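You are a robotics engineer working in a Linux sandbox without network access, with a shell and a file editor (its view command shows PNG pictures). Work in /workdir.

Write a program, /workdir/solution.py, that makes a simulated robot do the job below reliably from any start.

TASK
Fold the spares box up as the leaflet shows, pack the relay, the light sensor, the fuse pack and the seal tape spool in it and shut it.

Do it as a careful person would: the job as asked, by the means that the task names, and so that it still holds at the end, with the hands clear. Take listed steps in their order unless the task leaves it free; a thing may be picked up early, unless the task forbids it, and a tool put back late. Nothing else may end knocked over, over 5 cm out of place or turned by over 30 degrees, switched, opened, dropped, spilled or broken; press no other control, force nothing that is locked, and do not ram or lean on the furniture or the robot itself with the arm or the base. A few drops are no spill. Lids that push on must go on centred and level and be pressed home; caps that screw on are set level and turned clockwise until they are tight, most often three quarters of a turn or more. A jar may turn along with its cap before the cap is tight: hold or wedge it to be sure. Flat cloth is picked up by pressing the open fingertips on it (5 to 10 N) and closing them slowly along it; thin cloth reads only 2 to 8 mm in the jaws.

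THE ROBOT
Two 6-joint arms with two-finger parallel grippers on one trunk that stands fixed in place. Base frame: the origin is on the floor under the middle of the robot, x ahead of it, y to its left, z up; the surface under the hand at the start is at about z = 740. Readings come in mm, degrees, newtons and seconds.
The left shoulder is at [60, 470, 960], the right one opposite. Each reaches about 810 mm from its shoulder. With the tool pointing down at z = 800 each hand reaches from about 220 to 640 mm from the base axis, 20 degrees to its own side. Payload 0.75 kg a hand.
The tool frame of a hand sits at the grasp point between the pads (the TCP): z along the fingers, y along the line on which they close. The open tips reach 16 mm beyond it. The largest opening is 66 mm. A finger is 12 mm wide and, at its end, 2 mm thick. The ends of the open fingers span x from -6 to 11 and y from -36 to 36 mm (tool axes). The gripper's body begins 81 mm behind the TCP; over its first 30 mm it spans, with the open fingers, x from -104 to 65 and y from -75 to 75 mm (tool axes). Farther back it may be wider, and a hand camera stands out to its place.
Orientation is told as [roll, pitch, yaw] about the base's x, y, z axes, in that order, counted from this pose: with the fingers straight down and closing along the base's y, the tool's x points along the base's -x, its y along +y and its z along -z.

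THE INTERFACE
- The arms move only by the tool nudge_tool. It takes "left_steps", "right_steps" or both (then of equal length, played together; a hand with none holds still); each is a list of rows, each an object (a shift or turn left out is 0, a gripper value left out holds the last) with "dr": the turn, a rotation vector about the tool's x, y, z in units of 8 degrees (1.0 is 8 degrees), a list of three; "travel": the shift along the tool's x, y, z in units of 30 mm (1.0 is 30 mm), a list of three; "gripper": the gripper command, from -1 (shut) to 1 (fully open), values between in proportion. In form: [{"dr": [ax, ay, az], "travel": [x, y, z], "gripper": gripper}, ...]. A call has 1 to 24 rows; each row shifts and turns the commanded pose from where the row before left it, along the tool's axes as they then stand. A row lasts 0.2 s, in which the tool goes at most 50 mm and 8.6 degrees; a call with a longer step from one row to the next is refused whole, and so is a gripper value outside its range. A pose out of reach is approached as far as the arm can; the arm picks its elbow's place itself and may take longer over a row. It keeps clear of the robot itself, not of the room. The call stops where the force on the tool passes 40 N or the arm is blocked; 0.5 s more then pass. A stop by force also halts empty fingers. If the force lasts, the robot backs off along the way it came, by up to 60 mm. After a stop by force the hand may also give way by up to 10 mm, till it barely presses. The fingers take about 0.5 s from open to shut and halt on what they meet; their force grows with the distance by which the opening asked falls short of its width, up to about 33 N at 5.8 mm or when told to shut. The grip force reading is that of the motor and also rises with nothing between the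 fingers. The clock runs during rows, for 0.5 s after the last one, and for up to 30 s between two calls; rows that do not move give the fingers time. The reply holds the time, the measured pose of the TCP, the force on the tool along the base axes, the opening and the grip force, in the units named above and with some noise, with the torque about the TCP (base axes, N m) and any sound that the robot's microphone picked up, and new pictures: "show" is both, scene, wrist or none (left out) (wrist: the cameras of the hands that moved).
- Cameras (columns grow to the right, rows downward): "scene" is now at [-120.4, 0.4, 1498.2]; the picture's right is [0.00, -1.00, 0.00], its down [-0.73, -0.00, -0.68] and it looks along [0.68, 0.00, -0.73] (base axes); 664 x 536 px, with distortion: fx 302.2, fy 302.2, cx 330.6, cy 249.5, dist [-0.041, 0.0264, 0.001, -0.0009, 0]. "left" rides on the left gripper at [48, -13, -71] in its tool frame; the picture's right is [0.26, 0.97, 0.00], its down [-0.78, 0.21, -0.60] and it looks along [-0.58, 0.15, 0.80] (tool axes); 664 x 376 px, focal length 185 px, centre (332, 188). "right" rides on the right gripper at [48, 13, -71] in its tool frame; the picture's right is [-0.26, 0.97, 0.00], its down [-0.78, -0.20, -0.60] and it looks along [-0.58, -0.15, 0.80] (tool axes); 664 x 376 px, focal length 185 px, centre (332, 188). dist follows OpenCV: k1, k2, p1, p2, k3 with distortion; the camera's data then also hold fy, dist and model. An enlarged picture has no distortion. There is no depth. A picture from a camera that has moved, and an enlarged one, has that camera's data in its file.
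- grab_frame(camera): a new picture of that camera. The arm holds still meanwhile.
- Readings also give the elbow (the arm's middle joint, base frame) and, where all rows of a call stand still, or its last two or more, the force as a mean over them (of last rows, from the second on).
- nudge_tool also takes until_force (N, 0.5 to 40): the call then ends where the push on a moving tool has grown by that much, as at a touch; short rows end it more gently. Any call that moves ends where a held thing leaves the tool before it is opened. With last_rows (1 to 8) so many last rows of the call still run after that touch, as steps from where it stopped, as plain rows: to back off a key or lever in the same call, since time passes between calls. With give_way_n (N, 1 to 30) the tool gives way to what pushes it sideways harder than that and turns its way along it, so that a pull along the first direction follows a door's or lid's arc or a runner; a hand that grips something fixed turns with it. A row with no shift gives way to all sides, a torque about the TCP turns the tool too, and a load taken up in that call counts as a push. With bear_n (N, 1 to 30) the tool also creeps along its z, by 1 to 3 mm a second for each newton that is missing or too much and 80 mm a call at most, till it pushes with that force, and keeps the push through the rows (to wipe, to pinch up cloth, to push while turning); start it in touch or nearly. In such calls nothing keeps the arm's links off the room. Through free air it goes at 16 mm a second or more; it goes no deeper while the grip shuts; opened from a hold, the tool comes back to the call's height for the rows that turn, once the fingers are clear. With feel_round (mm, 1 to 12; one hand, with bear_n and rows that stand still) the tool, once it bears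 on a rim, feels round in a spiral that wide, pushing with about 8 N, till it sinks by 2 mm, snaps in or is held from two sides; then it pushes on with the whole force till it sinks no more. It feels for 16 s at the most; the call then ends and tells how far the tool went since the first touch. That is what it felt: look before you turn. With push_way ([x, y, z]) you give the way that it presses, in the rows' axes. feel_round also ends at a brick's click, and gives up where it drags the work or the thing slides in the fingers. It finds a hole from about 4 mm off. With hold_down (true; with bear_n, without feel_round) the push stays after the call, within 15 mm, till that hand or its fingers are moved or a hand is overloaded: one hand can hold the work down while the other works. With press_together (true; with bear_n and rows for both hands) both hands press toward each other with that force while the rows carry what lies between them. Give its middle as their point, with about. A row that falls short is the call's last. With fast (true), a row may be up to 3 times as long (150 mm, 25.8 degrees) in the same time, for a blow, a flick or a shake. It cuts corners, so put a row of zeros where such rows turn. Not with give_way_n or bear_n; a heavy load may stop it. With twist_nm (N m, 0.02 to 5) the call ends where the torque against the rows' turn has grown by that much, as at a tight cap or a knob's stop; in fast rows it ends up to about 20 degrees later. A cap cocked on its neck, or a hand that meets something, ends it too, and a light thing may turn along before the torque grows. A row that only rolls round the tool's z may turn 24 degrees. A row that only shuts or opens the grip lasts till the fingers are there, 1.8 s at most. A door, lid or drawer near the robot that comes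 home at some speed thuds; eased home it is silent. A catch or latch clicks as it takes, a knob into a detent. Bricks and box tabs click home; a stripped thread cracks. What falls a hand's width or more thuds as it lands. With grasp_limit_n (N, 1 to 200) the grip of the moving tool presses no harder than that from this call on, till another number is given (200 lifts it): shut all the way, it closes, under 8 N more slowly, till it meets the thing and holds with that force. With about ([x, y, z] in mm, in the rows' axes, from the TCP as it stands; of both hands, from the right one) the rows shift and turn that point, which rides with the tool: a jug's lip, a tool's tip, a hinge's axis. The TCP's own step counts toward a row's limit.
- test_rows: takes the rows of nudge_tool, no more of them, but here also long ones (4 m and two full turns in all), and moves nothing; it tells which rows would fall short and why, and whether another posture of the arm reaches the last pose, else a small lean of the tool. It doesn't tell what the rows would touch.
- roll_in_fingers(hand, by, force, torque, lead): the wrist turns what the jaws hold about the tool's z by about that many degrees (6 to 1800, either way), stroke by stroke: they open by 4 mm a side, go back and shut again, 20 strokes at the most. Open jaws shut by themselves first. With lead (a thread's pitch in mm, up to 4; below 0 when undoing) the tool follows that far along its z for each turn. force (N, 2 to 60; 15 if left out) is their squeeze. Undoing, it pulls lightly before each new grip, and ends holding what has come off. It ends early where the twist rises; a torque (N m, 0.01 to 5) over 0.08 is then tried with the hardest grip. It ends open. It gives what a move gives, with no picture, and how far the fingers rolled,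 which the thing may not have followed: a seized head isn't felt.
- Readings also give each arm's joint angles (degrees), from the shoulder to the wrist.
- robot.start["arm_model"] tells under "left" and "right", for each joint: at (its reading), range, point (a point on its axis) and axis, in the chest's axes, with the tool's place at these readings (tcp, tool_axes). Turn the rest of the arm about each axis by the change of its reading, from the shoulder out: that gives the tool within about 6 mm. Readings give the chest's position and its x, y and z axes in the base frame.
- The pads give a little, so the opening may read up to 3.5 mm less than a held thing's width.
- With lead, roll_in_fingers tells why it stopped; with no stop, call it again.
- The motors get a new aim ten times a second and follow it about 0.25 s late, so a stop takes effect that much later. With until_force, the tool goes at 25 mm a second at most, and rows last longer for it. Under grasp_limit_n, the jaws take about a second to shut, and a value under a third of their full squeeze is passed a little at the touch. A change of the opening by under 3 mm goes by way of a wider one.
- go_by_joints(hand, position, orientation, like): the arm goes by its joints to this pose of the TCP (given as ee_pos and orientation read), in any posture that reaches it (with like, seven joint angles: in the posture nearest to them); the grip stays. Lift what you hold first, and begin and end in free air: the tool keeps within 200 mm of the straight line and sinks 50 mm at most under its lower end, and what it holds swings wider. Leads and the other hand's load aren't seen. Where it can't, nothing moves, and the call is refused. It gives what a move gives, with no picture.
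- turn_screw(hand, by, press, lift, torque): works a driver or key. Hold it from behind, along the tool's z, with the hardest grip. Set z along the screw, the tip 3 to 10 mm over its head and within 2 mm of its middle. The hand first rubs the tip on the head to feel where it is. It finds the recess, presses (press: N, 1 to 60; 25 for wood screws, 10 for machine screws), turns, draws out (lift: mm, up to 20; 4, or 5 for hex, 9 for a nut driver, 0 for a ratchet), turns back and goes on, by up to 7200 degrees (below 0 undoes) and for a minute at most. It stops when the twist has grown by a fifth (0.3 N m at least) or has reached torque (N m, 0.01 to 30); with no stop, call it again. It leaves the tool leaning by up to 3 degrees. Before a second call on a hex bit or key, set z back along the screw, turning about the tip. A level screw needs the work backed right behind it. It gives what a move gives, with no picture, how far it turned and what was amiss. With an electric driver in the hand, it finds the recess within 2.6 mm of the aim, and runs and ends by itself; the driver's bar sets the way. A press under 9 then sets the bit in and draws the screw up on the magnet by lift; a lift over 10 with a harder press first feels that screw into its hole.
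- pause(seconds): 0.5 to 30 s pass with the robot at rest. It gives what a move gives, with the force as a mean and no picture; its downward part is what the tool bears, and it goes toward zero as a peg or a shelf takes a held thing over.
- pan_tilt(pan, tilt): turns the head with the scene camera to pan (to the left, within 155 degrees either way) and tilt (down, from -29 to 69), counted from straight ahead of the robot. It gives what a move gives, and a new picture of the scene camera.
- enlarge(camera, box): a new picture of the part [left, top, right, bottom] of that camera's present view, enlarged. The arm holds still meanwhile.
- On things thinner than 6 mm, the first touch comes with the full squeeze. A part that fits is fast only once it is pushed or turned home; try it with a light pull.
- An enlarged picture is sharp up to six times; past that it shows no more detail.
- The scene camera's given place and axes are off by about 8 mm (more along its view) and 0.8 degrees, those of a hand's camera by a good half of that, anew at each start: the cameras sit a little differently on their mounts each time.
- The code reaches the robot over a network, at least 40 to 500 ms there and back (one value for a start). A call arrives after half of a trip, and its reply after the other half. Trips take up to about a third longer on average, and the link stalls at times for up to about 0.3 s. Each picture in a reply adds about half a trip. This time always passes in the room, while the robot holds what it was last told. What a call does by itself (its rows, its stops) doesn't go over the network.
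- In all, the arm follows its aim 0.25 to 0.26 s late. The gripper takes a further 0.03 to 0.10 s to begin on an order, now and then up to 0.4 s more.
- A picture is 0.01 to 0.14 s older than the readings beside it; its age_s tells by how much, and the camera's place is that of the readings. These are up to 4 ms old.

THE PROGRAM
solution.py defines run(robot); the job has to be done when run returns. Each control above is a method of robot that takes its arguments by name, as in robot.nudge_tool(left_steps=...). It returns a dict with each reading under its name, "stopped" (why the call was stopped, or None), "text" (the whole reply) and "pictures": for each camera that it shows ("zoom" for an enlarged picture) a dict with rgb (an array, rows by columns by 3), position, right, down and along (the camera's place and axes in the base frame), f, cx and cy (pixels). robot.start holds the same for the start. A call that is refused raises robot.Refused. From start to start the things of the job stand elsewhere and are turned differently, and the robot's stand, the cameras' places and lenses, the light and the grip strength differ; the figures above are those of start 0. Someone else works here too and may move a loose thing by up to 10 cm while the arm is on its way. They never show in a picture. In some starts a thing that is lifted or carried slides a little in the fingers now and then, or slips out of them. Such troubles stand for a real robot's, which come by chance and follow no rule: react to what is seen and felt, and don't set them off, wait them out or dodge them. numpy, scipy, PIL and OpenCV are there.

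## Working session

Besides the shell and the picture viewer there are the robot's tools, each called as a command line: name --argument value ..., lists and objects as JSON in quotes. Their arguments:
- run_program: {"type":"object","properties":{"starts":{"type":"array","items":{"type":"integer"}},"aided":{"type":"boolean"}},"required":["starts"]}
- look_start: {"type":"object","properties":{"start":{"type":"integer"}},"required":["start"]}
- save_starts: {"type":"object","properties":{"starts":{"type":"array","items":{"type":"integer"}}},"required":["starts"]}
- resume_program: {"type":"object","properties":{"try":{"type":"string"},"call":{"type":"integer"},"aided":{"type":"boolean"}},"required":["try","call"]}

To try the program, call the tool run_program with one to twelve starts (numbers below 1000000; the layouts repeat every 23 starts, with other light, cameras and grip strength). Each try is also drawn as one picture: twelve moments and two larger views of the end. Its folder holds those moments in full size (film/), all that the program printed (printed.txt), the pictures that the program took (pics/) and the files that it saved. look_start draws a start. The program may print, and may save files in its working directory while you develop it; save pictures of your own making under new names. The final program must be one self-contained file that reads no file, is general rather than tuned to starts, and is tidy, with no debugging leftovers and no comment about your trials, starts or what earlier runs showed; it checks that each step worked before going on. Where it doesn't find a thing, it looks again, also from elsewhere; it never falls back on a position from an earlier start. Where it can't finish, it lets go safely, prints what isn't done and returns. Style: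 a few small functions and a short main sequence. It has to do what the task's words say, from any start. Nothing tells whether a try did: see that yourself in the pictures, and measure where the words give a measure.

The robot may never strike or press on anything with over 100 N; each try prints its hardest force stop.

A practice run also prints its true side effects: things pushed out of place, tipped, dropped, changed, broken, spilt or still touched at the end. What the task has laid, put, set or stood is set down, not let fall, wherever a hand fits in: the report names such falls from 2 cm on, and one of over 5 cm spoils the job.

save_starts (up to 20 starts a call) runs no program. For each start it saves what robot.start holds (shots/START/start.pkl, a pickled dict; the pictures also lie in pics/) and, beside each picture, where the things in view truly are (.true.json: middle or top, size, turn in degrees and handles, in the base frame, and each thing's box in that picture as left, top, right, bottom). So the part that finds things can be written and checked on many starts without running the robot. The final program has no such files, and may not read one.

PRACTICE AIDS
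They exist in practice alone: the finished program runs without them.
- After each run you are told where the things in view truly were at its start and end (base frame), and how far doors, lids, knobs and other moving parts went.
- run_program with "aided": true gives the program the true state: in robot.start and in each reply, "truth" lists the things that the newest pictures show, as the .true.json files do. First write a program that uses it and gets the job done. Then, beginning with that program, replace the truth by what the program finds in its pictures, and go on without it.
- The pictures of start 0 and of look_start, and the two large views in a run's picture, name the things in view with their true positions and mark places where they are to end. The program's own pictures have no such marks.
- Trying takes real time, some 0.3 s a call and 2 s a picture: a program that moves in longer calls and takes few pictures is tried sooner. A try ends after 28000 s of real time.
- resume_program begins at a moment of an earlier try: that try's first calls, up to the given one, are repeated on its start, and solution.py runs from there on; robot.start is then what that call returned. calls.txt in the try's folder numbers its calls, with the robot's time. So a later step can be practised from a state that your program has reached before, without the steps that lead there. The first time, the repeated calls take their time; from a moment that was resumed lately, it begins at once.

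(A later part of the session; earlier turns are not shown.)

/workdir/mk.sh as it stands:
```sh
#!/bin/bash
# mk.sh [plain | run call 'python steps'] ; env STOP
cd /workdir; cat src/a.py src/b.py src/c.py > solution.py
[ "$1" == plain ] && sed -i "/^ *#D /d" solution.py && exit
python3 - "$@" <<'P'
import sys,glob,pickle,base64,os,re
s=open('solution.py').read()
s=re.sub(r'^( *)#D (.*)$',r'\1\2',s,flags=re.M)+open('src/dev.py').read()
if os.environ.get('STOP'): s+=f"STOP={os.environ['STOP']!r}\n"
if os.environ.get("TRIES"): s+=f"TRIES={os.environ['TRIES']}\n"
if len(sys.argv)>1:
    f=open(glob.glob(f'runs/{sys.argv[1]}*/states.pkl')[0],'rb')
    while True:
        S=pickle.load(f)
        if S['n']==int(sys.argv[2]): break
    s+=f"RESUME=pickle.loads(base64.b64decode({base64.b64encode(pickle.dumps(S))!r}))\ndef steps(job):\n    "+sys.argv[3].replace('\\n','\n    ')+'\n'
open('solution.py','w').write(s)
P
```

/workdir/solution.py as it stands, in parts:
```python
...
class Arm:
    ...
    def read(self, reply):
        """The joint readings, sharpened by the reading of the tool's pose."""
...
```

```bash
cd /workdir && sed -n 441,863p src/c.py; cat src/dev.py
```

```text
        job.move({arm: [under(18, 1)], holder: [side(force=6)]}, step=5)
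        job.move({arm: [under(32, 3), under(45, 3)], holder: [side(force=8)] * 2}, step=6, rest=4)
        job.move({arm: [under(30), under(15), under(0, radius=92, w=8)], holder: [side(force=2)] * 3}, step=10)
        job.go(arm, under(0, radius=125, w=8))
        job.grip(holder, 40)
        job.lift(holder, 70)
        job.lift(arm)

    def done():
        job.look("front wall")
        return job.box.angles["front wall"] > 9

    attempt(job, "raising the front wall", act, done)


def behind_front(job, v, w, tilt, gap):
    """The pose in which the outer finger meets the outside of a half rolled front wall."""
    return job.box.pose((0, v, w), slant(tilt, 90), U, gap=gap, finger=-V)


def roll_from_flat(job):
    """Raise the front strip and turn its end over and down into the tray."""
    arm, under, over = job.front, partial(under_front, job), partial(over_front, job)
    job.hover(arm, under(0, radius=125, w=8), under(85), over(135, 33, 0), height=60)
    job.go(arm, under(0, radius=125, w=8), under(0, radius=92, w=8))
    job.work(arm, under(15, 1), under(30, 2), under(45, 2), step=10)
    job.work(arm, under(65, 2, gap=50), step=6)
    job.trace(arm, [under(85, 2, gap=50), over(25, 50, 3), over(50, 50, 4), over(70, 50, 5), over(90, 50, 6)], 8, 15)
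    job.trace(arm, [over(105, 46, 7), over(120, 39, 7), over(135, 33, 5)], 8, 10)


def roll_from_half(job):
    """Do the same with a strip that has been rolled before and has sprung back."""
    arm, behind, over = job.front, partial(behind_front, job), partial(over_front, job)
    job.hover(arm, behind(-125, 28, 35, 66), over(135, 33, 0), height=60)
    job.go(arm, behind(-125, 28, 35, 66), behind(-75, 36, 35, 66), behind(-74, 38, 15, 50), step=8)
    job.trace(arm, [over(120, 39, 4), over(135, 33, 5)], 8, 10)


def astride_front(job, u, v, w, force=0, gap=0):
    """The pose in which the jaws straddle the rolled front wall from above."""
    return job.box.pose((u, v, w), DOWN, U, DOWN * force, gap)


def latch(job):
    """Ease one hand's pinch on the rolled wall and press the wall's top home with the other."""
    arm, front, clear = job.back, job.front, raised(job.back.goal, 70)

    def ridge(towards, w, force=0):
        return job.box.pose((58, -66, w), slant(40, towards), turn(UP, towards) @ -V, DOWN * force, edge=5)

    top = max((partial(ridge, towards) for towards in (180, 195, 210, 225)),
              key=lambda top: min(arm.plan([clear, top(75), top(52)])[0], 12))
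    job.go(arm, raised(arm.goal, 0), clear, top(75), top(60), step=15)
    job.go(front, front.goal, rest=5, grasp_limit_n=6)
    #D note(job, 'loose%.1f/%.0f' % (job.gap(front), job.reply[front.name + '_finger_force']), front)
    job.go(arm, top(54, 2), top(52, 24), step=5, rest=10)
    #D note(job, 'top', arm)
    job.go(front, front.goal._replace(gap=66), rest=5, grasp_limit_n=200)
    #D note(job, 'open', arm)
    job.lift(front, 60)
    job.go(arm, top(54), top(80), clear, step=20)


def roll_front(job):
    """Raise the front wall, roll it over the ears and press its tabs into their slots."""
    arm = job.front

    def act():
        hold(job, job.back, 0, 36, 43)
        if job.box.angles["inner wall"] < 25:
            roll_from_flat(job)
        else:
            roll_from_half(job)
        #D note(job, 'over', arm)
        job.work(arm, astride_front(job, -25, -62, 14, 3, 33), step=5)
        job.work(arm, astride_front(job, -25, -68.2, 12, 4, 0), step=5, rest=3)
        #D note(job, 'pinch%.0f' % job.gap(arm), arm)
        latch(job)

    def done():
        job.look(("front wall", "wall top", "inner wall"), "front wall")
        return job.clicks > 0 and job.box.angles["front wall"] > 82

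    job.clicks = 0
    attempt(job, "locking the front wall", act, done)
    for name in "front wall", "wall top", "inner wall", "near front ear", "far front ear":
        job.box.angles[name] = 90.


# ---------------------------------------------------------------- packing

def locate(job, spare):
    """Where a spare lies; the hands' cameras look for it if the scene camera does not see it."""
    place = job.overview().find(spare)
    for arm in job.arms:
        for x, y in (330, 330), (520, 330), (420, 120):
            if place is None:
                job.travel(arm, Pose(vec(x, y * arm.side, TABLE + 170), leaning(0, -30 * arm.side), ZERO, 66))
                place = job.wrist(arm)[0].find(spare)
                job.park()
    if place is None:
        raise Trouble("it is not to be seen")
    return place


def slot(job, spare):
    """u and v of a spare's place in the box."""
    return spare.slot[0] * job.front.side, spare.slot[1]


def carrying_path(job, arm, spare, place, tilt, towards, skew):
    """The poses from a spare on the table to its place in the box, low but for crossing the wall."""
    axes = turn(turn(UP, towards) @ U, skew) @ leaning(tilt, towards)
    pick = Pose(vec(*place[:2], TABLE + 8) - axes @ U * 5, axes)
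    (u, v), way = slot(job, spare), job.inward(arm)

    def over(v, w):
        return job.box.pose((u, v, w), slant(tilt, 90 * way), -V * way, edge=5)

    if job.box.spot(place)[1] * way > -140:
        return [pick, raised(pick, 68), over(v, 76), over(v, 10)]
    return [pick, raised(pick, 32), over(-135 * way, 40), over(-125 * way, 76), over(v, 76), over(v, 10)]


def choose_grasp(job, spare, place):
    """The room that the handiest grasp leaves, its arm, and its tilt, bearing and skew."""
    def room(grasp):
        path = carrying_path(job, arm, spare, place, *grasp)
        return job.room(arm, raised(path[0], 70), *path)

    def merit(grasp):
        tilt, towards, skew = grasp
        turning = max(0, abs(wrap(towards + 90 * arm.side)) - 90)
        return room(grasp) - abs(skew) / 2 - abs(tilt - 20) / 10 - turning / 30

    arm = job.arms[int(place[1] < job.box.place[1])]
    bearings = np.arange(0, 120, 30) * -arm.side if spare.width == 50 else (place[2], place[2] + 180)
    best = max(product((20, 10, 25, 0), bearings, (0, -8, 8, -16, 16)), key=merit)
    return room(best), arm, *best


def way_clear(job, spare, place, room):
    """The shift that brings a spare away from the tray's walls, or to where a hand has room for it."""
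    spot, half = job.box.spot(place), vec(86.6, 68.2, 0)
    outside = spot - np.clip(spot, -half, half)
    if not outside.any():
        return job.box.axes @ (np.clip(spot, np.minimum(45 - half, 0), np.maximum(half - 45, 0)) - spot)
    if norm(outside) < 60 or choose_grasp(job, spare, place)[0] >= room:
        return job.box.axes @ outside * max(0, 60 / norm(outside) - 1)
    way = vec(450, 300 * np.sign(place[1]), 0) - vec(*place[:2], 0)
    return way * 70 / norm(way)


def drag(job, place, way):
    """Press the shut fingertips on a spare and draw it along."""
    def path(tilt):
        axes = leaning(tilt, bearing(-way))
        top = Pose(vec(*place[:2], TABLE + 20) - axes @ U * 8, axes, DOWN * 6)
        end = top._replace(tip=top.tip + way, push=top.push + way * 2 / norm(way))
        return [raised(top, 70), raised(top, 12), top, end, raised(end, 70)]

    arm, tilt = max(product(job.arms, (15, 25, 5, 35, 45)), key=lambda pair: job.room(pair[0], *path(pair[1])))
    job.travel(arm, *path(tilt))
    job.go(arm, *path(tilt)[1:], step=8)
    job.park()


def hover_over(job, spare, place):
    """Bring a hand over a spare and look again from close by; returns the arm and the path into the box."""
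    confirmed = False
    for _ in range(4):
        _, arm, tilt, towards, skew = choose_grasp(job, spare, place)
        path = carrying_path(job, arm, spare, place, tilt, towards, skew)
        job.hover(arm, path[0]._replace(gap=66), *path, height=70)
        if confirmed:
            return arm, path
        before, place = place, job.wrist(arm)[0].find(spare, near=place)
        if place is None:
            job.park()
            place = locate(job, spare)
            confirmed = norm(place[:2] - before[:2]) < 12
            continue
        askew = 0 if spare.width == 50 else wrap(2 * (place[2] - towards)) / 2
        path = carrying_path(job, arm, spare, place, tilt, towards + askew, skew)
        if norm(place[:2] - before[:2]) < 12 and abs(askew) < 20 and arm.plan(path)[0] > 0:
            return arm, path
    raise Trouble("no grasp of it is found")


def take(job, spare, place):
    """Grip a spare; returns the arm and the path into the box."""
    gap = min(66, spare.width + 18) if norm(job.box.spot(place)) < 110 else 66
    arm, path = hover_over(job, spare, place)
    job.go(arm, raised(path[0], 60)._replace(gap=gap), path[0]._replace(gap=gap))
    if job.grip(arm, 0) < 15:
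        raise Trouble("the jaws have missed it")
    return arm, path


def misplacement(job, spare):
    """How far a spare lies from its place, and how far it juts out of the room that wings and flap leave."""
    place = job.scene([job.box.point(u, v) for u in (-150, 120) for v in (-130, 130)]).find(spare)
    if place is None:
        return np.inf, np.inf
    middle = job.box.spot(place)
    u, v, _ = (middle + spare.shape @ turn(UP, place[2]).T @ job.box.axes).T
    return norm(middle[:2] - slot(job, spare)), np.max([abs(u) - 75, -48 - v, v - 72])


def pack(job, spare):
    """Pick up a spare and set it down in its place in the box; each try widens the allowances."""
    tries, laid = 0, False

    def act():
        nonlocal laid
        place, laid = locate(job, spare), False
        way = way_clear(job, spare, place, room=3 * tries)
        if norm(way) > 20:
            drag(job, place, way)
            place = locate(job, spare)
        arm, path = take(job, spare, place)
        arm.loaded = True
        job.go(arm, *path[1:-1], step=15)
        job.go(arm, path[-1], step=8, rest=2)
        job.grip(arm, min(66, job.gap(arm) + 8))
        arm.loaded, laid = False, True
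        job.lift(arm, 80)

    def done():
        nonlocal tries
        tries += 1
        job.look()
        distance, jut = misplacement(job, spare)
        return (laid or tries > 2) and max(distance - 18, jut) < 3 * (tries - 1)

    attempt(job, "packing the " + spare.name, act, done)


def pack_spares(job):
    job.station = *job.station[:2], 25
    for spare in SPARES:
        pack(job, spare)


def check_spares(job):
    """Pack anew any spare that has got into the lid's way."""
    slide(job)
    for spare in SPARES:
        if misplacement(job, spare)[1] > 3:
            pack(job, spare)


# ---------------------------------------------------------------- the lid

def on_lid(point, wall, lid=0):
    """Where a point of the flat lid gets to when the back wall and the lid are turned up."""
    hinge, height = vec(0, 71.6, 1.5), V * 48
    return hinge + turn(U, wall) @ (height + turn(U, lid) @ (point - hinge - height))


def take_rim(job):
    take_wall(job, job.front, partial(rim_grip, job))
    job.go(job.front, rim_grip(job, force=10))


def start_lid(job):
    """Lift the lid by a wing, so that it stays a little off the table."""
    arm = job.back

    def wing(angle, gap=0):
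        z = turn(U, .9 * angle) @ turn(V, -10) @ slant(35, -90)
        return job.box.pose(on_lid(vec(78, 195, 22), angle), z, V, gap=gap, edge=5)

    def act():
        take_rim(job)
        job.hover(arm, wing(0, 44), wing(55), height=60)
        job.go(arm, wing(0, 44))
        job.grip(arm, 0)
        job.go(arm, wing(15), wing(30), wing(45), wing(55), step=10, rest=5)
        job.go(arm, wing(40), wing(30), step=10)
        for hand in arm, job.front:
            job.grip(hand, 44)
            job.lift(hand)

    def done():
        job.look("back wall")
        return job.box.angles["back wall"] > 9

    attempt(job, "raising the back wall", act, done)


def lid_push(box, wall, lid, radius=100, force=0):
    """The pose of the finger behind the lid when the back wall and the lid are turned up."""
    return box.pose(on_lid(vec(0, 119.6 + radius, -1.5), wall, lid), slant(40, -90),
                    push=turn(U, wall + lid) @ UP * force)


def swing_lid(job):
    """Push the lid up and most of the way over while the other hand keeps the box in place."""
    arm, front = job.back, job.front
    take_rim(job)
    push = partial(lid_push, job.box)
    job.hover(arm, push(7, 0, 195), push(20, 0, 118), push(90, 0), push(90, 90))
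    job.go(arm, push(7, 0, 195), push(7, 0, 118), push(20, 0, 118))
    job.go(arm, push(40, 0, 120, 1), push(60, 0, 118, 1), push(80, 0, 110, 1), push(90, 0, force=2))
    job.go(arm, push(90, 15, force=3), *[push(90, lid, force=2) for lid in (30, 45, 57)], step=8)
    #D note(job, 'over', arm, True)
    job.grip(front, 22)
    clear = rim_grip(job, gap=22, back=50)
    job.go(front, clear, clear._replace(tip=clear.tip + job.box.axes @ vec(0, -70, 10)), step=10)
    job.box.angles.update({"back wall": 90., "lid": 55.})


def tuck_flap(job):
    """With one finger against the front wall, push the flap in over it with the other as the lid sinks."""
    arm, front, push = job.back, job.front, partial(lid_push, job.box)

    def tuck(v, w):
        return job.box.pose((0, v, w), slant(62, 90), U, gap=42, finger=DOWN, edge=5)

    job.travel(front, tuck(-150, 90), tuck(-115, 45), tuck(-69, 45), tuck(-69, 25))
    job.look("lid")
    job.move({arm: [push(90, 70, force=2)], front: [tuck(-115, 45)]}, step=8)
    #D note(job, 'ready', arm, True)
    job.go(front, tuck(-85, 45), tuck(-69, 45), step=5)
    #D note(job, 'in', front, True)
    job.move({arm: [push(88, 81, force=4)], front: [tuck(-69, 25)]}, step=4, rest=2)
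    #D note(job, 'down', arm, True); note(job, 'F', front)
    if job.tip(arm)[2] > push(90, 75).tip[2]:
        raise Trouble("the lid does not go down")
    job.move({arm: [push(88, 85, force=4)], front: [tuck(-100, 27)]}, step=5)
    #D note(job, 'out', arm, True)
    job.go(arm, push(90, 90, force=4), push(90, 90, force=8), step=5, rest=10)
    #D note(job, 'shut', arm, True)
    job.go(front, tuck(-140, 100), step=20)
    job.lift(arm, 90)


def look_at_lid(job):
    """Measure the lid, which may be shut or have sprung back; returns whether it is shut."""
    job.call("pause", seconds=12)
    view = job.scene([job.box.point(u, v, w) for u in (-170, 150) for v in (-170, 260) for w in (0, 130)])
    job.box = view.fit_lid(job.box)
    job.look("flap")
    angles = job.box.angles
    return angles["back wall"] + angles["lid"] > 170 and angles["flap"] > 55


def press_shut(job):
    """Press the lid's front edge and the top of the front wall down flat."""
    def top(w, force=0):
        return job.box.pose((0, -65, w), DOWN, -V, DOWN * force, edge=5)

    job.approach(job.front, lambda: [top(62), top(52)], height=40)
    job.go(job.front, top(62), top(54, 2), top(52, 18), step=6, rest=10)
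    #D note(job, 'home', job.front, True)
    job.lift(job.front)


def shut(job):
    """Swing the lid over, tuck its wings and flap in and press it home."""
    def act():
        swing_lid(job)
        tuck_flap(job)

    attempt(job, "shutting the lid", act, partial(look_at_lid, job))
    attempt(job, "pressing the lid home", partial(press_shut, job), partial(look_at_lid, job), placed=False)


# ---------------------------------------------------------------- the job

def folding_y(job):
    """A y for the box at which its front strip, and if possible its lid, are clear of the spares."""
    view, way = job.overview(), job.front.side
    places = [view.find(spare) for spare in SPARES]
    ys = [place[1] * way for place in places if place is not None and abs(place[0] - 405) < 150]
    least, most = [y + 322 for y in ys if y < 0], [y - 232 for y in ys if y > 0]
    return way * np.clip(min([max([15] + least)] + most), -20, 50)


def fold_tray(job):
    """Stand up the sides, turn in the four ears and lock the front wall over the front two."""
    y = folding_y(job)
    ways = zip(*(side_creases(job, *end) for end in ENDS))
    near_first = handiest(job, (fold for pair in ways for fold in pair)).panel == "near side"
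    first, second = ENDS if near_first else ENDS[::-1]
    fold_side(job, *first)
    job.station = 405 if near_first else max(430, job.table_edge + 155), y, 15
    fold_side(job, *second)
    job.station = 405, y, 15
    for way in 1, -1:
        for end, sign in ENDS:
            fold_ear(job, end, sign, way)
    start_front(job)
    roll_front(job)


def fold_lid(job):
    """Crease the wings and the flap while the table still backs the lid."""
    y = 150 * job.front.side
    for end, sign in ENDS:
        job.station = max(415, job.table_edge + 143) if end == "near" else 415, y, 20
        fold_lid_panel(job, Crease(end + " wing", job.back, vec(82 * sign, 205, 0), out=U * sign, width=40, along=-V,
                                   lean=38, splay=12, top=160, wait=8, spot=(0, 150, 42)), least=87)
    fold_lid_panel(job, Crease("flap", job.back, vec(35, 252.7, 0), out=V, width=39, along=-U,
                               lean=22, splay=12, top=135, wait=2, spot=(-25, 150, 45)), least=68)
    job.station = 425, 10 if job.front.side > 0 else min(-10, job.table_side - 400), 30


def run(robot):
    job = Job(robot)
    try:
        calibrate(job)
        fold_tray(job)
        pack_spares(job)
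        fold_lid(job)
        check_spares(job)
        start_lid(job)
        shut(job)
        print("The box is folded, packed and shut.")
    except (Unfinished, Trouble) as why:
        print(f"Not done: {why}, and the steps after it.")
# ---- dev hooks
import pickle, builtins, base64, time, traceback
np.set_printoptions(precision=1, suppress=True, linewidth=200)
class Counting:
    def __init__(s, robot, n): s.r=robot; s.n=n; s.start=robot.start; s.Refused=robot.Refused; s.truth=robot.start.get('truth'); s.t=0
    def __getattr__(s, k):
        def f(**a):
            s.n+=1; r=getattr(s.r,k)(**a); s.truth=r.get('truth',s.truth); s.t=r.get('t',s.t)
            if k in('enlarge','grab_frame'): s.pic=next(iter(r['pictures'].values())); s.picn=s.n
            for l in r['text'].split('\n'):
                if l.startswith('heard'): (LOG.append if 'click' in l else print)(f' {l}')
            return r
        return f
def truth(job):
    T={t['name'].replace('spares box ',''):t for t in job.robot.truth or []}; b=T.get('spares box')
    if not b: return None
    near='right' if job.box.place[2]<0 else 'left'; A={}
    for n,t in T.items():
        if 'now' in t:
            n=n.replace('lid wing','wing').replace('lid flap','flap').replace(near,'near').replace('left','far').replace('right','far'); A[n]=t['now']
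    return vec(*b['centre'][:2],wrap(b['yaw']+90)),A,b['tilt'],T
def short(n): return ''.join(w[0] for w in n.split()) if ' ' in n else n[:2]
def state(job):
    T=truth(job)
    if not T: return ''
    old=getattr(job,'old',{}); job.old={**old,**{n:a for n,a in T[1].items() if abs(a-old.get(n,0))>1.5}}
    return ' '.join(f'{short(n)}:{a:.0f}' for n,a in sorted(T[1].items()) if abs(a-old.get(n,0))>1.5)+(f' tilt{T[2]}' if T[2] else '')
_look=Job.look
def look(job,*folds):
    b0=job.box; d=_look(job,*folds); T=truth(job); b=job.box; o=''
    pickle.dump(dict(pic={k:v for k,v in job.robot.pic.items() if k!='rgb'},n=job.robot.picn,camera=job.camera,before=(b0.place,b0.angles),after=(b.place,b.angles),folds=folds,truth=T and T[:3],off=getattr(job,'off',0)),open('looks.pkl','ab'))
    if T and hasattr(job,'off'):
        e=b.place-T[0]-job.off
        if norm(e[:2])>2 or abs(e[2])>1: o+=f' ERR{e}'
        o+=''.join(f' {short(n)}?{b.angles[n]:.0f}/{T[1][n]:.0f}' for f in folds for n in([f] if isinstance(f,str) else f) if n in T[1] and abs(b.angles[n]-T[1][n])>4)
    if d>4: o+=f' moved{d:.0f}'
    if d>35 and hasattr(job,'off'): print('moved',round(d))
    if not T: o+=''.join(f' {short(f)}={b.angles[f]:.0f}' for f in folds if isinstance(f,str))
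    LOG.append(o+(' '+state(job) if folds else '')); return d
Job.look=look
LOG=[]
_print=print
def flush():
    o=' '.join(''.join(LOG).split()); LOG.clear()
    if o: open('log.txt','a').write(o+'\n')
    if o and RESUME: _print(o)
def print(*a):
    LOG.append(' ['+' '.join(map(str,a))+']')
    if not RESUME: _print(ROBOT[0].n,*a)
ROBOT=[0]
def note(job,tag,arm=None,box=False):
    o=f' |{tag}'; T=truth(job)
    if box and T: e=T[0]+getattr(job,'off',0)-job.box.place; o+=" B%d,%d,%d"%(*(job.box.axes.T@vec(*e[:2],0))[:2].round(),round(e[2]))
    if arm: o+=" e%d,%d,%d F%d,%d,%d"%(*(job.box.axes.T@(job.tip(arm)-arm.goal.tip)).round(),*(job.box.axes.T@job.reply[arm.name+'_contact_force']).round())
    LOG.append(o+' '+state(job))
_attempt=attempt
def attempt(job,what,act,done,**k):
    flush(); LOG.append(f'{job.robot.n} {what.replace("the ","")}:')
    if job.box: pickle.dump(dict(n=job.robot.n,what=what,job={k:v for k,v in job.__dict__.items() if k not in('robot','reply','wide','arms','box')},box=(job.box.place,job.box.angles),arms=[{k:tuple(v) if k in('goal','rest') else v for k,v in a.__dict__.items()} for a in job.arms]),open('states.pkl','ab'))
    _attempt(job,what,act,done,**({**k,'tries':TRIES} if TRIES else k))
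    if what=='finding the blank':
        T=truth(job); job.off=job.box.place-T[0] if T else 0; LOG.append(f' {job.box.place} off{job.off} edge{job.table_edge},{job.table_side}')
    if STOP and STOP in what: raise Unfinished('dev stop')
def restore(robot,S):
    job=Job.__new__(Job); job.station=(405,15); job.table_side=413; Hands.__init__(job,robot); robot.n=S['n']; job.__dict__.update(S['job']); job.box=Box(*S['box']); job.wide=View.__new__(View); job.wide.__dict__.update(S['job']['wide_']); job.wide.card=np.zeros((536,664))
    for a,d in zip(job.arms,S['arms']): a.__dict__.update({k:Pose(*v) if k in('goal','rest') else v for k,v in d.items()})
    return job
_init=Job.__init__
def init(job,robot): _init(job,robot); job.wide_={k:getattr(job.wide,k) for k in('position','axes','focal','centre')}
Job.__init__=init
_fit_arms=fit_arms
def fit_arms(job,shots):
    k=[0]; f=View.fit_blank
    def g(v,b): r=f(v,b); k[0]+=r is not None; return r
    View.fit_blank=g
    try: _fit_arms(job,shots)
    finally: View.fit_blank=f; LOG.append(f' {k[0]}/{len(shots)}')
_dts=misplacement
def misplacement(job,sp): d=_dts(job,sp); LOG.append(f' d{d[0]:.0f}j{d[1]:.0f}'); return d
def spoil(job,spare,u,v,w=76):
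    place=locate(job,spare); arm,path=take(job,spare,place); end=path[-2]._replace(tip=path[-2].tip+job.box.axes@(vec(u,v,0)-vec(*slot(job,spare),0)))
    job.go(arm,*path[1:-2],end,step=15); job.go(arm,raised(end,w-76)); job.grip(arm,min(66,job.gap(arm)+10)); job.lift(arm,40); job.park(); job.look(); print('spoilt',spare.name,job.box.spot(locate(job,spare)))
_drag=drag
def drag(job,place,way): _drag(job,place,way); LOG.append(f' drag{job.box.spot(place)[:2]}by{(way@job.box.axes)[:2]}')
_take=take
def take(job,spare,place): r=_take(job,spare,place); LOG.append(f' take{job.box.spot(r[1][0].tip)[:2]}g{job.gap(r[0]):.0f}'); return r
TRIES=0; STOP=None; RESUME=None
_run=run
def run(robot):
    robot=ROBOT[0]=Counting(robot,0); t=time.time()
    try:
        if RESUME: 
            try: steps(restore(robot,RESUME))
            except (Unfinished,Trouble) as why: print('Not done',why)
        else: _run(robot)
    except Exception: flush(); _print(traceback.format_exc()[-900:])
    flush(); _print(robot.n,'calls',int(robot.t),'s')
```

```bash
cd /workdir && ./mk.sh && python3 -c "import ast;ast.parse(open('solution.py').read())" && tail -3 solution.py
```

```text
        else: _run(robot)
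    except Exception: flush(); _print(traceback.format_exc()[-900:])
    flush(); _print(robot.n,'calls',int(robot.t),'s')
```

run_program --starts '[73,88,56,57,58,60,61,62,63,64,74,75]' --aided true

```text
start 73: the program ran to its end; ended at 958 s after 505 calls; force stops 0; side effects: none; picture: runs/081_start73/film.png
truly, at the start (base frame, mm): spares box middle [431.0, -57.0, 741.0], turned 143.0 degrees; relay middle [568.0, 263.0, 750.0], turned 136.0 degrees; spares box inside top [430.0, -58.0, 743.0], turned 143.0 degrees; light sensor middle [529.0, 327.0, 749.0], turned -22.0 degrees; fuse pack middle [594.0, -271.0, 749.0], turned 169.0 degrees; seal tape spool middle [383.0, -414.0, 748.0], turned -24.0 degrees; spares box back wall middle [374.0, -133.0, 741.0], turned to -0.0 degrees (shut 90.0, open 0.0); spares box lid middle [319.0, -205.0, 741.0], turned to -0.0 degrees (shut 90.0, open 0.0); spares box left back ear middle [462.0, -199.0, 741.0], turned to 0.0 degrees (shut 90.0, open 0.0); spares box left lid wing middle [397.0, -268.0, 741.0], turned to 0.0 degrees (shut 90.0, open 0.0); spares box right back ear middle [286.0, -66.0, 741.0], turned to 0.0 degrees (shut 90.0, open 0.0); spares box left side middle [520.0, -124.0, 741.0], turned to 0.0 degrees (shut 90.0, open 0.0); spares box right lid wing middle [237.0, -147.0, 741.0], turned to 0.0 degrees (shut 90.0, open 0.0); spares box lid flap middle [267.0, -274.0, 741.0], turned to 0.0 degrees (shut 90.0, open 0.0); spares box right side middle [343.0, 10.0, 741.0], turned to 0.0 degrees (shut 90.0, open 0.0); spares box front wall middle [489.0, 20.0, 741.0], turned to -0.0 degrees (shut 90.0, open 0.0)
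truly, at the end (base frame, mm): spares box middle [417.0, 5.0, 741.0], turned -171.0 degrees; spares box inside top [417.0, 3.0, 743.0], turned -171.0 degrees; light sensor middle [458.0, 18.0, 752.0], turned -83.0 degrees; spares box wall top middle [407.0, 73.0, 789.0], turned to 93.2 degrees (shut 90.0, open 0.0); spares box right front ear middle [350.0, 64.0, 766.0], turned to 89.6 degrees (shut 90.0, open 0.0); spares box front wall middle [406.0, 76.0, 766.0], turned to 89.4 degrees (shut 90.0, open 0.0); spares box right back ear middle [368.0, -71.0, 766.0], turned to 91.2 degrees (shut 90.0, open 0.0); spares box inner wall middle [407.0, 69.0, 765.0], turned to 86.0 degrees (shut 90.0, open 0.0); spares box lid flap middle [408.0, 65.0, 768.0], turned to 86.4 degrees (shut 90.0, open 0.0); spares box back wall middle [428.0, -67.0, 766.0], turned to 87.6 degrees (shut 90.0, open 0.0); spares box lid middle [418.0, -2.0, 788.0], turned to 93.3 degrees (shut 90.0, open 0.0); spares box right lid wing middle [339.0, -11.0, 770.0], turned to 98.3 degrees (shut 90.0, open 0.0); spares box right side middle [331.0, -8.0, 766.0], turned to 89.8 degrees (shut 90.0, open 0.0); spares box left lid wing middle [495.0, 13.0, 771.0], turned to 102.6 degrees (shut 90.0, open 0.0); spares box left side middle [503.0, 18.0, 766.0], turned to 89.7 degrees (shut 90.0, open 0.0)
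truly, parts that move: spares box back wall turns from 90 (shut) to 0 (open) degrees: -0 at the start, -0.9 to 90.6 on the way, 87.6 at the end; spares box lid turns from 90 (shut) to 0 (open) degrees: -0 at the start, -2.8 to 93.5 on the way, 93.3 at the end; spares box left back ear turns from 90 (shut) to 0 (open) degrees: 0 at the start, -60.6 to 166.3 on the way, 90.1 at the end; spares box left lid wing turns from 90 (shut) to 0 (open) degrees: 0 at the start, 0 to 172 on the way, 102.6 at the end; spares box right back ear turns from 90 (shut) to 0 (open) degrees: 0 at the start, -76 to 162.7 on the way, 91.2 at the end; spares box left side turns from 90 (shut) to 0 (open) degrees: 0 at the start, 0 to 155.2 on the way, 89.7 at the end; spares box right lid wing turns from 90 (shut) to 0 (open) degrees: 0 at the start, 0 to 165.4 on the way, 98.3 at the end; spares box lid flap turns from 90 (shut) to 0 (open) degrees: 0 at the start, 0 to 136.6 on the way, 86.4 at the end
505 The box is folded, packed and shut.
505 calls 953 s

start 88: the program ran to its end; ended at 1037 s after 517 calls; force stops 0; side effects: none; picture: runs/081_start88/film.png
truly, at the start (base frame, mm): spares box middle [421.0, 35.0, 741.0], turned 173.0 degrees; relay middle [395.0, 363.0, 750.0], turned -28.0 degrees; spares box inside top [421.0, 33.0, 743.0], turned 173.0 degrees; light sensor middle [548.0, 375.0, 749.0], turned -155.0 degrees; fuse pack middle [286.0, -350.0, 749.0], turned 38.0 degrees; seal tape spool middle [447.0, -420.0, 748.0], turned -107.0 degrees; spares box front wall middle [433.0, 130.0, 741.0], turned to -0.0 degrees (shut 90.0, open 0.0); spares box wall top middle [436.0, 157.0, 741.0], turned to -0.0 degrees (shut 90.0, open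 0.0); spares box right front ear middle [323.0, 144.0, 741.0], turned to -0.0 degrees (shut 90.0, open 0.0); spares box inner wall middle [439.0, 184.0, 741.0], turned to 0.0 degrees (shut 90.0, open 0.0); spares box right side middle [311.0, 48.0, 741.0], turned to 0.0 degrees (shut 90.0, open 0.0); spares box left front ear middle [543.0, 118.0, 741.0], turned to -0.0 degrees (shut 90.0, open 0.0); spares box left side middle [531.0, 22.0, 741.0], turned to 0.0 degrees (shut 90.0, open 0.0); spares box back wall middle [410.0, -60.0, 741.0], turned to -0.0 degrees (shut 90.0, open 0.0); spares box right back ear middle [300.0, -47.0, 741.0], turned to 0.0 degrees (shut 90.0, open 0.0); spares box right lid wing middle [299.0, -141.0, 741.0], turned to 0.0 degrees (shut 90.0, open 0.0)
truly, at the end (base frame, mm): spares box middle [413.0, 24.0, 741.0], turned -169.0 degrees; spares box inside top [413.0, 22.0, 743.0], turned -169.0 degrees; light sensor middle [450.0, 51.0, 752.0], turned 101.0 degrees; spares box wall top middle [400.0, 91.0, 789.0], turned to 92.7 degrees (shut 90.0, open 0.0); spares box right front ear middle [344.0, 80.0, 766.0], turned to 89.6 degrees (shut 90.0, open 0.0); spares box front wall middle [399.0, 94.0, 766.0], turned to 89.4 degrees (shut 90.0, open 0.0); spares box lid flap middle [402.0, 83.0, 768.0], turned to 86.6 degrees (shut 90.0, open 0.0); spares box inner wall middle [401.0, 87.0, 766.0], turned to 86.4 degrees (shut 90.0, open 0.0); spares box right back ear middle [366.0, -53.0, 766.0], turned to 91.9 degrees (shut 90.0, open 0.0); spares box lid middle [414.0, 17.0, 789.0], turned to 93.1 degrees (shut 90.0, open 0.0); spares box back wall middle [426.0, -48.0, 766.0], turned to 87.7 degrees (shut 90.0, open 0.0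); spares box right lid wing middle [335.0, 5.0, 771.0], turned to 97.3 degrees (shut 90.0, open 0.0); spares box right side middle [328.0, 8.0, 766.0], turned to 89.8 degrees (shut 90.0, open 0.0); spares box left lid wing middle [490.0, 34.0, 771.0], turned to 102.7 degrees (shut 90.0, open 0.0); spares box left side middle [498.0, 40.0, 766.0], turned to 89.7 degrees (shut 90.0, open 0.0)
truly, parts that move: spares box front wall turns from 90 (shut) to 0 (open) degrees: -0 at the start, -0 to 91.3 on the way, 89.4 at the end; spares box wall top turns from 90 (shut) to 0 (open) degrees: -0 at the start, -0 to 97.1 on the way, 92.7 at the end; spares box right front ear turns from 90 (shut) to 0 (open) degrees: -0 at the start, -71.1 to 167.2 on the way, 89.6 at the end; spares box inner wall turns from 90 (shut) to 0 (open) degrees: 0 at the start, 0 to 109.7 on the way, 86.4 at the end; spares box right side turns from 90 (shut) to 0 (open) degrees: 0 at the start, 0 to 159.9 on the way, 89.8 at the end; spares box left front ear turns from 90 (shut) to 0 (open) degrees: -0 at the start, -39.4 to 164.3 on the way, 89.6 at the end; spares box left side turns from 90 (shut) to 0 (open) degrees: 0 at the start, 0 to 150.5 on the way, 89.7 at the end; spares box back wall turns from 90 (shut) to 0 (open) degrees: -0 at the start, -0.9 to 90.6 on the way, 87.7 at the end
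280 packing the relay: the jaws have missed it
285 packing the relay: not yet
517 The box is folded, packed and shut.
517 calls 1031 s

start 56: the program ran to its end; ended at 1085 s after 508 calls; force stops 0; side effects: none; picture: runs/081_start56/film.png
truly, at the start (base frame, mm): spares box middle [433.0, -15.0, 741.0], turned -148.0 degrees; relay middle [362.0, 213.0, 750.0], turned -139.0 degrees; spares box inside top [434.0, -16.0, 743.0], turned -148.0 degrees; light sensor middle [464.0, 378.0, 749.0], turned -33.0 degrees; fuse pack middle [479.0, -332.0, 749.0], turned 163.0 degrees; seal tape spool middle [385.0, -316.0, 748.0], turned 149.0 degrees; spares box left front ear middle [476.0, 126.0, 741.0], turned to -0.0 degrees (shut 90.0, open 0.0); spares box inner wall middle [354.0, 113.0, 741.0], turned to 0.0 degrees (shut 90.0, open 0.0); spares box wall top middle [368.0, 90.0, 741.0], turned to -0.0 degrees (shut 90.0, open 0.0); spares box right back ear middle [388.0, -154.0, 741.0], turned to 0.0 degrees (shut 90.0, open 0.0); spares box front wall middle [383.0, 67.0, 741.0], turned to -0.0 degrees (shut 90.0, open 0.0); spares box right lid wing middle [446.0, -228.0, 741.0], turned to 0.0 degrees (shut 90.0, open 0.0); spares box right side middle [338.0, -73.0, 741.0], turned to 0.0 degrees (shut 90.0, open 0.0); spares box back wall middle [483.0, -96.0, 741.0], turned to -0.0 degrees (shut 90.0, open 0.0); spares box lid middle [530.0, -173.0, 741.0], turned to -0.0 degrees (shut 90.0, open 0.0); spares box left side middle [527.0, 43.0, 741.0], turned to 0.0 degrees (shut 90.0, open 0.0)
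truly, at the end (base frame, mm): spares box middle [418.0, 9.0, 741.0], turned -169.0 degrees; spares box inside top [418.0, 8.0, 743.0], turned -169.0 degrees; light sensor middle [459.0, 26.0, 752.0], turned -81.0 degrees; spares box wall top middle [406.0, 77.0, 789.0], turned to 92.7 degrees (shut 90.0, open 0.0); spares box right back ear middle [372.0, -68.0, 766.0], turned to 91.1 degrees (shut 90.0, open 0.0); spares box right front ear middle [349.0, 66.0, 766.0], turned to 89.6 degrees (shut 90.0, open 0.0); spares box front wall middle [405.0, 80.0, 766.0], turned to 89.4 degrees (shut 90.0, open 0.0); spares box inner wall middle [406.0, 73.0, 766.0], turned to 86.5 degrees (shut 90.0, open 0.0); spares box lid flap middle [407.0, 69.0, 768.0], turned to 86.5 degrees (shut 90.0, open 0.0); spares box back wall middle [431.0, -62.0, 766.0], turned to 87.6 degrees (shut 90.0, open 0.0); spares box right lid wing middle [341.0, -9.0, 771.0], turned to 97.9 degrees (shut 90.0, open 0.0); spares box lid middle [419.0, 3.0, 789.0], turned to 93.2 degrees (shut 90.0, open 0.0); spares box right side middle [333.0, -7.0, 766.0], turned to 89.7 degrees (shut 90.0, open 0.0)
truly, parts that move: spares box left front ear turns from 90 (shut) to 0 (open) degrees: -0 at the start, -46.5 to 163.5 on the way, 89.6 at the end; spares box inner wall turns from 90 (shut) to 0 (open) degrees: 0 at the start, 0 to 109.6 on the way, 86.5 at the end; spares box wall top turns from 90 (shut) to 0 (open) degrees: -0 at the start, -0 to 97.5 on the way, 92.7 at the end; spares box right back ear turns from 90 (shut) to 0 (open) degrees: 0 at the start, -75.7 to 161.5 on the way, 91.1 at the end; spares box front wall turns from 90 (shut) to 0 (open) degrees: -0 at the start, -0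 to 91.4 on the way, 89.4 at the end; spares box right lid wing turns from 90 (shut) to 0 (open) degrees: 0 at the start, 0 to 164.4 on the way, 97.9 at the end; spares box right side turns from 90 (shut) to 0 (open) degrees: 0 at the start, 0 to 159.9 on the way, 89.7 at the end; spares box back wall turns from 90 (shut) to 0 (open) degrees: -0 at the start, -1.2 to 90.5 on the way, 87.6 at the end
508 The box is folded, packed and shut.
508 calls 1079 s

start 57: the program ran to its end; ended at 967 s after 495 calls; force stops 0; side effects: none; picture: runs/081_start57/film.png
truly, at the start (base frame, mm): spares box middle [414.0, 5.0, 741.0], turned 163.0 degrees; relay middle [508.0, 255.0, 750.0], turned 112.0 degrees; spares box inside top [414.0, 3.0, 743.0], turned 163.0 degrees; light sensor middle [640.0, 257.0, 749.0], turned -124.0 degrees; fuse pack middle [353.0, -353.0, 749.0], turned -75.0 degrees; seal tape spool middle [621.0, -285.0, 748.0], turned 146.0 degrees; spares box lid middle [361.0, -174.0, 741.0], turned to -0.0 degrees (shut 90.0, open 0.0); spares box right lid wing middle [264.0, -148.0, 741.0], turned to 0.0 degrees (shut 90.0, open 0.0); spares box back wall middle [387.0, -87.0, 741.0], turned to -0.0 degrees (shut 90.0, open 0.0); spares box right back ear middle [281.0, -55.0, 741.0], turned to 0.0 degrees (shut 90.0, open 0.0); spares box right front ear middle [336.0, 130.0, 741.0], turned to -0.0 degrees (shut 90.0, open 0.0); spares box lid flap middle [336.0, -256.0, 741.0], turned to 0.0 degrees (shut 90.0, open 0.0); spares box right side middle [308.0, 36.0, 741.0], turned to 0.0 degrees (shut 90.0, open 0.0); spares box left lid wing middle [456.0, -205.0, 741.0], turned to 0.0 degrees (shut 90.0, open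 0.0); spares box wall top middle [449.0, 123.0, 741.0], turned to -0.0 degrees (shut 90.0, open 0.0); spares box front wall middle [442.0, 96.0, 741.0], turned to -0.0 degrees (shut 90.0, open 0.0)
truly, at the end (base frame, mm): spares box middle [416.0, 3.0, 741.0], turned -169.0 degrees; spares box inside top [416.0, 1.0, 743.0], turned -169.0 degrees; light sensor middle [452.0, 18.0, 752.0], turned -79.0 degrees; fuse pack middle [371.0, 6.0, 752.0], turned -78.0 degrees; seal tape spool middle [424.0, -29.0, 751.0], turned -116.0 degrees; spares box wall top middle [403.0, 70.0, 789.0], turned to 92.5 degrees (shut 90.0, open 0.0); spares box right back ear middle [370.0, -74.0, 766.0], turned to 91.9 degrees (shut 90.0, open 0.0); spares box right front ear middle [347.0, 60.0, 766.0], turned to 89.6 degrees (shut 90.0, open 0.0); spares box front wall middle [403.0, 73.0, 766.0], turned to 89.4 degrees (shut 90.0, open 0.0); spares box inner wall middle [404.0, 66.0, 766.0], turned to 86.7 degrees (shut 90.0, open 0.0); spares box lid flap middle [405.0, 62.0, 768.0], turned to 86.5 degrees (shut 90.0, open 0.0); spares box back wall middle [429.0, -69.0, 766.0], turned to 87.7 degrees (shut 90.0, open 0.0); spares box right lid wing middle [338.0, -16.0, 770.0], turned to 96.2 degrees (shut 90.0, open 0.0); spares box lid middle [417.0, -4.0, 788.0], turned to 93.2 degrees (shut 90.0, open 0.0); spares box right side middle [331.0, -13.0, 766.0], turned to 89.8 degrees (shut 90.0, open 0.0); spares box left back ear middle [487.0, -52.0, 766.0], turned to 91.8 degrees (shut 90.0, open 0.0)
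truly, parts that move: spares box lid turns from 90 (shut) to 0 (open) degrees: -0 at the start, -0.9 to 93.5 on the way, 93.2 at the end; spares box right lid wing turns from 90 (shut) to 0 (open) degrees: 0 at the start, 0 to 161.7 on the way, 96.2 at the end; spares box back wall turns from 90 (shut) to 0 (open) degrees: -0 at the start, -1.1 to 88.3 on the way, 87.7 at the end; spares box right back ear turns from 90 (shut) to 0 (open) degrees: 0 at the start, -76 to 166.9 on the way, 91.9 at the end; spares box right front ear turns from 90 (shut) to 0 (open) degrees: -0 at the start, -71.5 to 166.4 on the way, 89.6 at the end; spares box lid flap turns from 90 (shut) to 0 (open) degrees: 0 at the start, 0 to 134 on the way, 86.5 at the end; spares box right side turns from 90 (shut) to 0 (open) degrees: 0 at the start, 0 to 160 on the way, 89.8 at the end; spares box left lid wing turns from 90 (shut) to 0 (open) degrees: 0 at the start, 0 to 172 on the way, 102.7 at the end
495 The box is folded, packed and shut.
495 calls 962 s

start 58: the program ran to its end; ended at 1081 s after 518 calls; force stops 0; side effects: none; picture: runs/081_start58/film.png
truly, at the start (base frame, mm): spares box middle [407.0, 50.0, 741.0], turned -162.0 degrees; relay middle [303.0, 290.0, 750.0], turned 164.0 degrees; spares box inside top [407.0, 49.0, 743.0], turned -162.0 degrees; light sensor middle [389.0, 335.0, 749.0], turned -69.0 degrees; fuse pack middle [549.0, -311.0, 749.0], turned -9.0 degrees; seal tape spool middle [321.0, -372.0, 748.0], turned 14.0 degrees; spares box right lid wing middle [371.0, -161.0, 741.0], turned to 0.0 degrees (shut 90.0, open 0.0); spares box lid middle [465.0, -126.0, 741.0], turned to -0.0 degrees (shut 90.0, open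 0.0); spares box lid flap middle [492.0, -208.0, 741.0], turned to 0.0 degrees (shut 90.0, open 0.0); spares box right back ear middle [332.0, -75.0, 741.0], turned to 0.0 degrees (shut 90.0, open 0.0); spares box back wall middle [437.0, -41.0, 741.0], turned to -0.0 degrees (shut 90.0, open 0.0); spares box left lid wing middle [561.0, -98.0, 741.0], turned to 0.0 degrees (shut 90.0, open 0.0); spares box right front ear middle [271.0, 108.0, 741.0], turned to -0.0 degrees (shut 90.0, open 0.0); spares box right side middle [302.0, 16.0, 741.0], turned to 0.0 degrees (shut 90.0, open 0.0); spares box front wall middle [377.0, 141.0, 741.0], turned to -0.0 degrees (shut 90.0, open 0.0); spares box wall top middle [368.0, 167.0, 741.0], turned to -0.0 degrees (shut 90.0, open 0.0)
truly, at the end (base frame, mm): spares box middle [435.0, 4.0, 741.0], turned -170.0 degrees; spares box inside top [435.0, 3.0, 743.0], turned -170.0 degrees; light sensor middle [475.0, 25.0, 752.0], turned -79.0 degrees; fuse pack middle [390.0, 11.0, 752.0], turned -81.0 degrees; spares box wall top middle [423.0, 72.0, 789.0], turned to 93.0 degrees (shut 90.0, open 0.0); spares box right back ear middle [388.0, -73.0, 766.0], turned to 90.6 degrees (shut 90.0, open 0.0); spares box right front ear middle [366.0, 61.0, 766.0], turned to 89.6 degrees (shut 90.0, open 0.0); spares box front wall middle [422.0, 75.0, 766.0], turned to 89.4 degrees (shut 90.0, open 0.0); spares box inner wall middle [423.0, 68.0, 766.0], turned to 86.1 degrees (shut 90.0, open 0.0); spares box lid flap middle [424.0, 64.0, 768.0], turned to 86.4 degrees (shut 90.0, open 0.0); spares box back wall middle [448.0, -67.0, 766.0], turned to 87.5 degrees (shut 90.0, open 0.0); spares box right lid wing middle [357.0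, -14.0, 771.0], turned to 97.3 degrees (shut 90.0, open 0.0); spares box lid middle [436.0, -3.0, 789.0], turned to 93.2 degrees (shut 90.0, open 0.0); spares box right side middle [350.0, -11.0, 766.0], turned to 89.7 degrees (shut 90.0, open 0.0); spares box left back ear middle [506.0, -52.0, 766.0], turned to 90.1 degrees (shut 90.0, open 0.0)
truly, parts that move: spares box right lid wing turns from 90 (shut) to 0 (open) degrees: 0 at the start, 0 to 163.6 on the way, 97.3 at the end; spares box lid turns from 90 (shut) to 0 (open) degrees: -0 at the start, -1.4 to 93.5 on the way, 93.2 at the end; spares box lid flap turns from 90 (shut) to 0 (open) degrees: 0 at the start, 0 to 137.9 on the way, 86.4 at the end; spares box right back ear turns from 90 (shut) to 0 (open) degrees: 0 at the start, -65.5 to 165.6 on the way, 90.6 at the end; spares box back wall turns from 90 (shut) to 0 (open) degrees: -0 at the start, -1 to 90.5 on the way, 87.5 at the end; spares box left lid wing turns from 90 (shut) to 0 (open) degrees: 0 at the start, 0 to 172 on the way, 102.6 at the end; spares box right front ear turns from 90 (shut) to 0 (open) degrees: -0 at the start, -62.3 to 164.8 on the way, 89.6 at the end; spares box right side turns from 90 (shut) to 0 (open) degrees: 0 at the start, 0 to 156.8 on the way, 89.7 at the end
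518 The box is folded, packed and shut.
518 calls 1076 s

start 60: the program ran to its end; ended at 932 s after 507 calls; force stops 0; side effects: none; picture: runs/081_start60/film.png
truly, at the start (base frame, mm): spares box middle [441.0, 60.0, 741.0], turned -172.0 degrees; relay middle [364.0, 315.0, 750.0], turned -6.0 degrees; spares box inside top [441.0, 58.0, 743.0], turned -172.0 degrees; light sensor middle [571.0, 279.0, 749.0], turned 104.0 degrees; fuse pack middle [523.0, -368.0, 749.0], turned -173.0 degrees; seal tape spool middle [412.0, -331.0, 748.0], turned -111.0 degrees; spares box right lid wing middle [368.0, -141.0, 741.0], turned to 0.0 degrees (shut 90.0, open 0.0); spares box right back ear middle [345.0, -50.0, 741.0], turned to 0.0 degrees (shut 90.0, open 0.0); spares box lid middle [467.0, -124.0, 741.0], turned to -0.0 degrees (shut 90.0, open 0.0); spares box inner wall middle [420.0, 209.0, 741.0], turned to 0.0 degrees (shut 90.0, open 0.0); spares box wall top middle [423.0, 182.0, 741.0], turned to -0.0 degrees (shut 90.0, open 0.0); spares box back wall middle [454.0, -35.0, 741.0], turned to -0.0 degrees (shut 90.0, open 0.0); spares box front wall middle [427.0, 155.0, 741.0], turned to -0.0 degrees (shut 90.0, open 0.0); spares box right front ear middle [317.0, 141.0, 741.0], turned to -0.0 degrees (shut 90.0, open 0.0); spares box right side middle [331.0, 44.0, 741.0], turned to 0.0 degrees (shut 90.0, open 0.0); spares box lid flap middle [479.0, -210.0, 741.0], turned to 0.0 degrees (shut 90.0, open 0.0)
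truly, at the end (base frame, mm): spares box middle [419.0, 19.0, 741.0], turned -172.0 degrees; spares box inside top [419.0, 17.0, 743.0], turned -172.0 degrees; light sensor middle [459.0, 42.0, 752.0], turned 98.0 degrees; fuse pack middle [374.0, 28.0, 752.0], turned -80.0 degrees; spares box wall top middle [409.0, 86.0, 790.0], turned to 87.3 degrees (shut 90.0, open 0.0); spares box right front ear middle [352.0, 78.0, 766.0], turned to 89.6 degrees (shut 90.0, open 0.0); spares box front wall middle [409.0, 90.0, 766.0], turned to 89.4 degrees (shut 90.0, open 0.0); spares box inner wall middle [410.0, 83.0, 766.0], turned to 91.8 degrees (shut 90.0, open 0.0); spares box lid flap middle [410.0, 78.0, 764.0], turned to 84.9 degrees (shut 90.0, open 0.0); spares box right back ear middle [370.0, -57.0, 766.0], turned to 91.8 degrees (shut 90.0, open 0.0); spares box back wall middle [430.0, -53.0, 766.0], turned to 87.8 degrees (shut 90.0, open 0.0); spares box lid middle [420.0, 12.0, 786.0], turned to 94.8 degrees (shut 90.0, open 0.0); spares box right side middle [334.0, 6.0, 766.0], turned to 89.8 degrees (shut 90.0, open 0.0); spares box right lid wing middle [341.0, 2.0, 768.0], turned to 97.6 degrees (shut 90.0, open 0.0); spares box left lid wing middle [497.0, 25.0, 769.0], turned to 102.4 degrees (shut 90.0, open 0.0); spares box left side middle [505.0, 31.0, 766.0], turned to 89.8 degrees (shut 90.0, open 0.0)
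truly, parts that move: spares box right lid wing turns from 90 (shut) to 0 (open) degrees: 0 at the start, 0 to 167 on the way, 97.6 at the end; spares box right back ear turns from 90 (shut) to 0 (open) degrees: 0 at the start, -37.7 to 163 on the way, 91.8 at the end; spares box lid turns from 90 (shut) to 0 (open) degrees: -0 at the start, -3.3 to 94.8 on the way, 94.8 at the end; spares box inner wall turns from 90 (shut) to 0 (open) degrees: 0 at the start, 0 to 109.8 on the way, 91.8 at the end; spares box wall top turns from 90 (shut) to 0 (open) degrees: -0 at the start, -0 to 97.1 on the way, 87.3 at the end; spares box back wall turns from 90 (shut) to 0 (open) degrees: -0 at the start, -0.7 to 90.5 on the way, 87.8 at the end; spares box front wall turns from 90 (shut) to 0 (open) degrees: -0 at the start, -0 to 91.3 on the way, 89.4 at the end; spares box right front ear turns from 90 (shut) to 0 (open) degrees: -0 at the start, -37.8 to 166.7 on the way, 89.6 at the end
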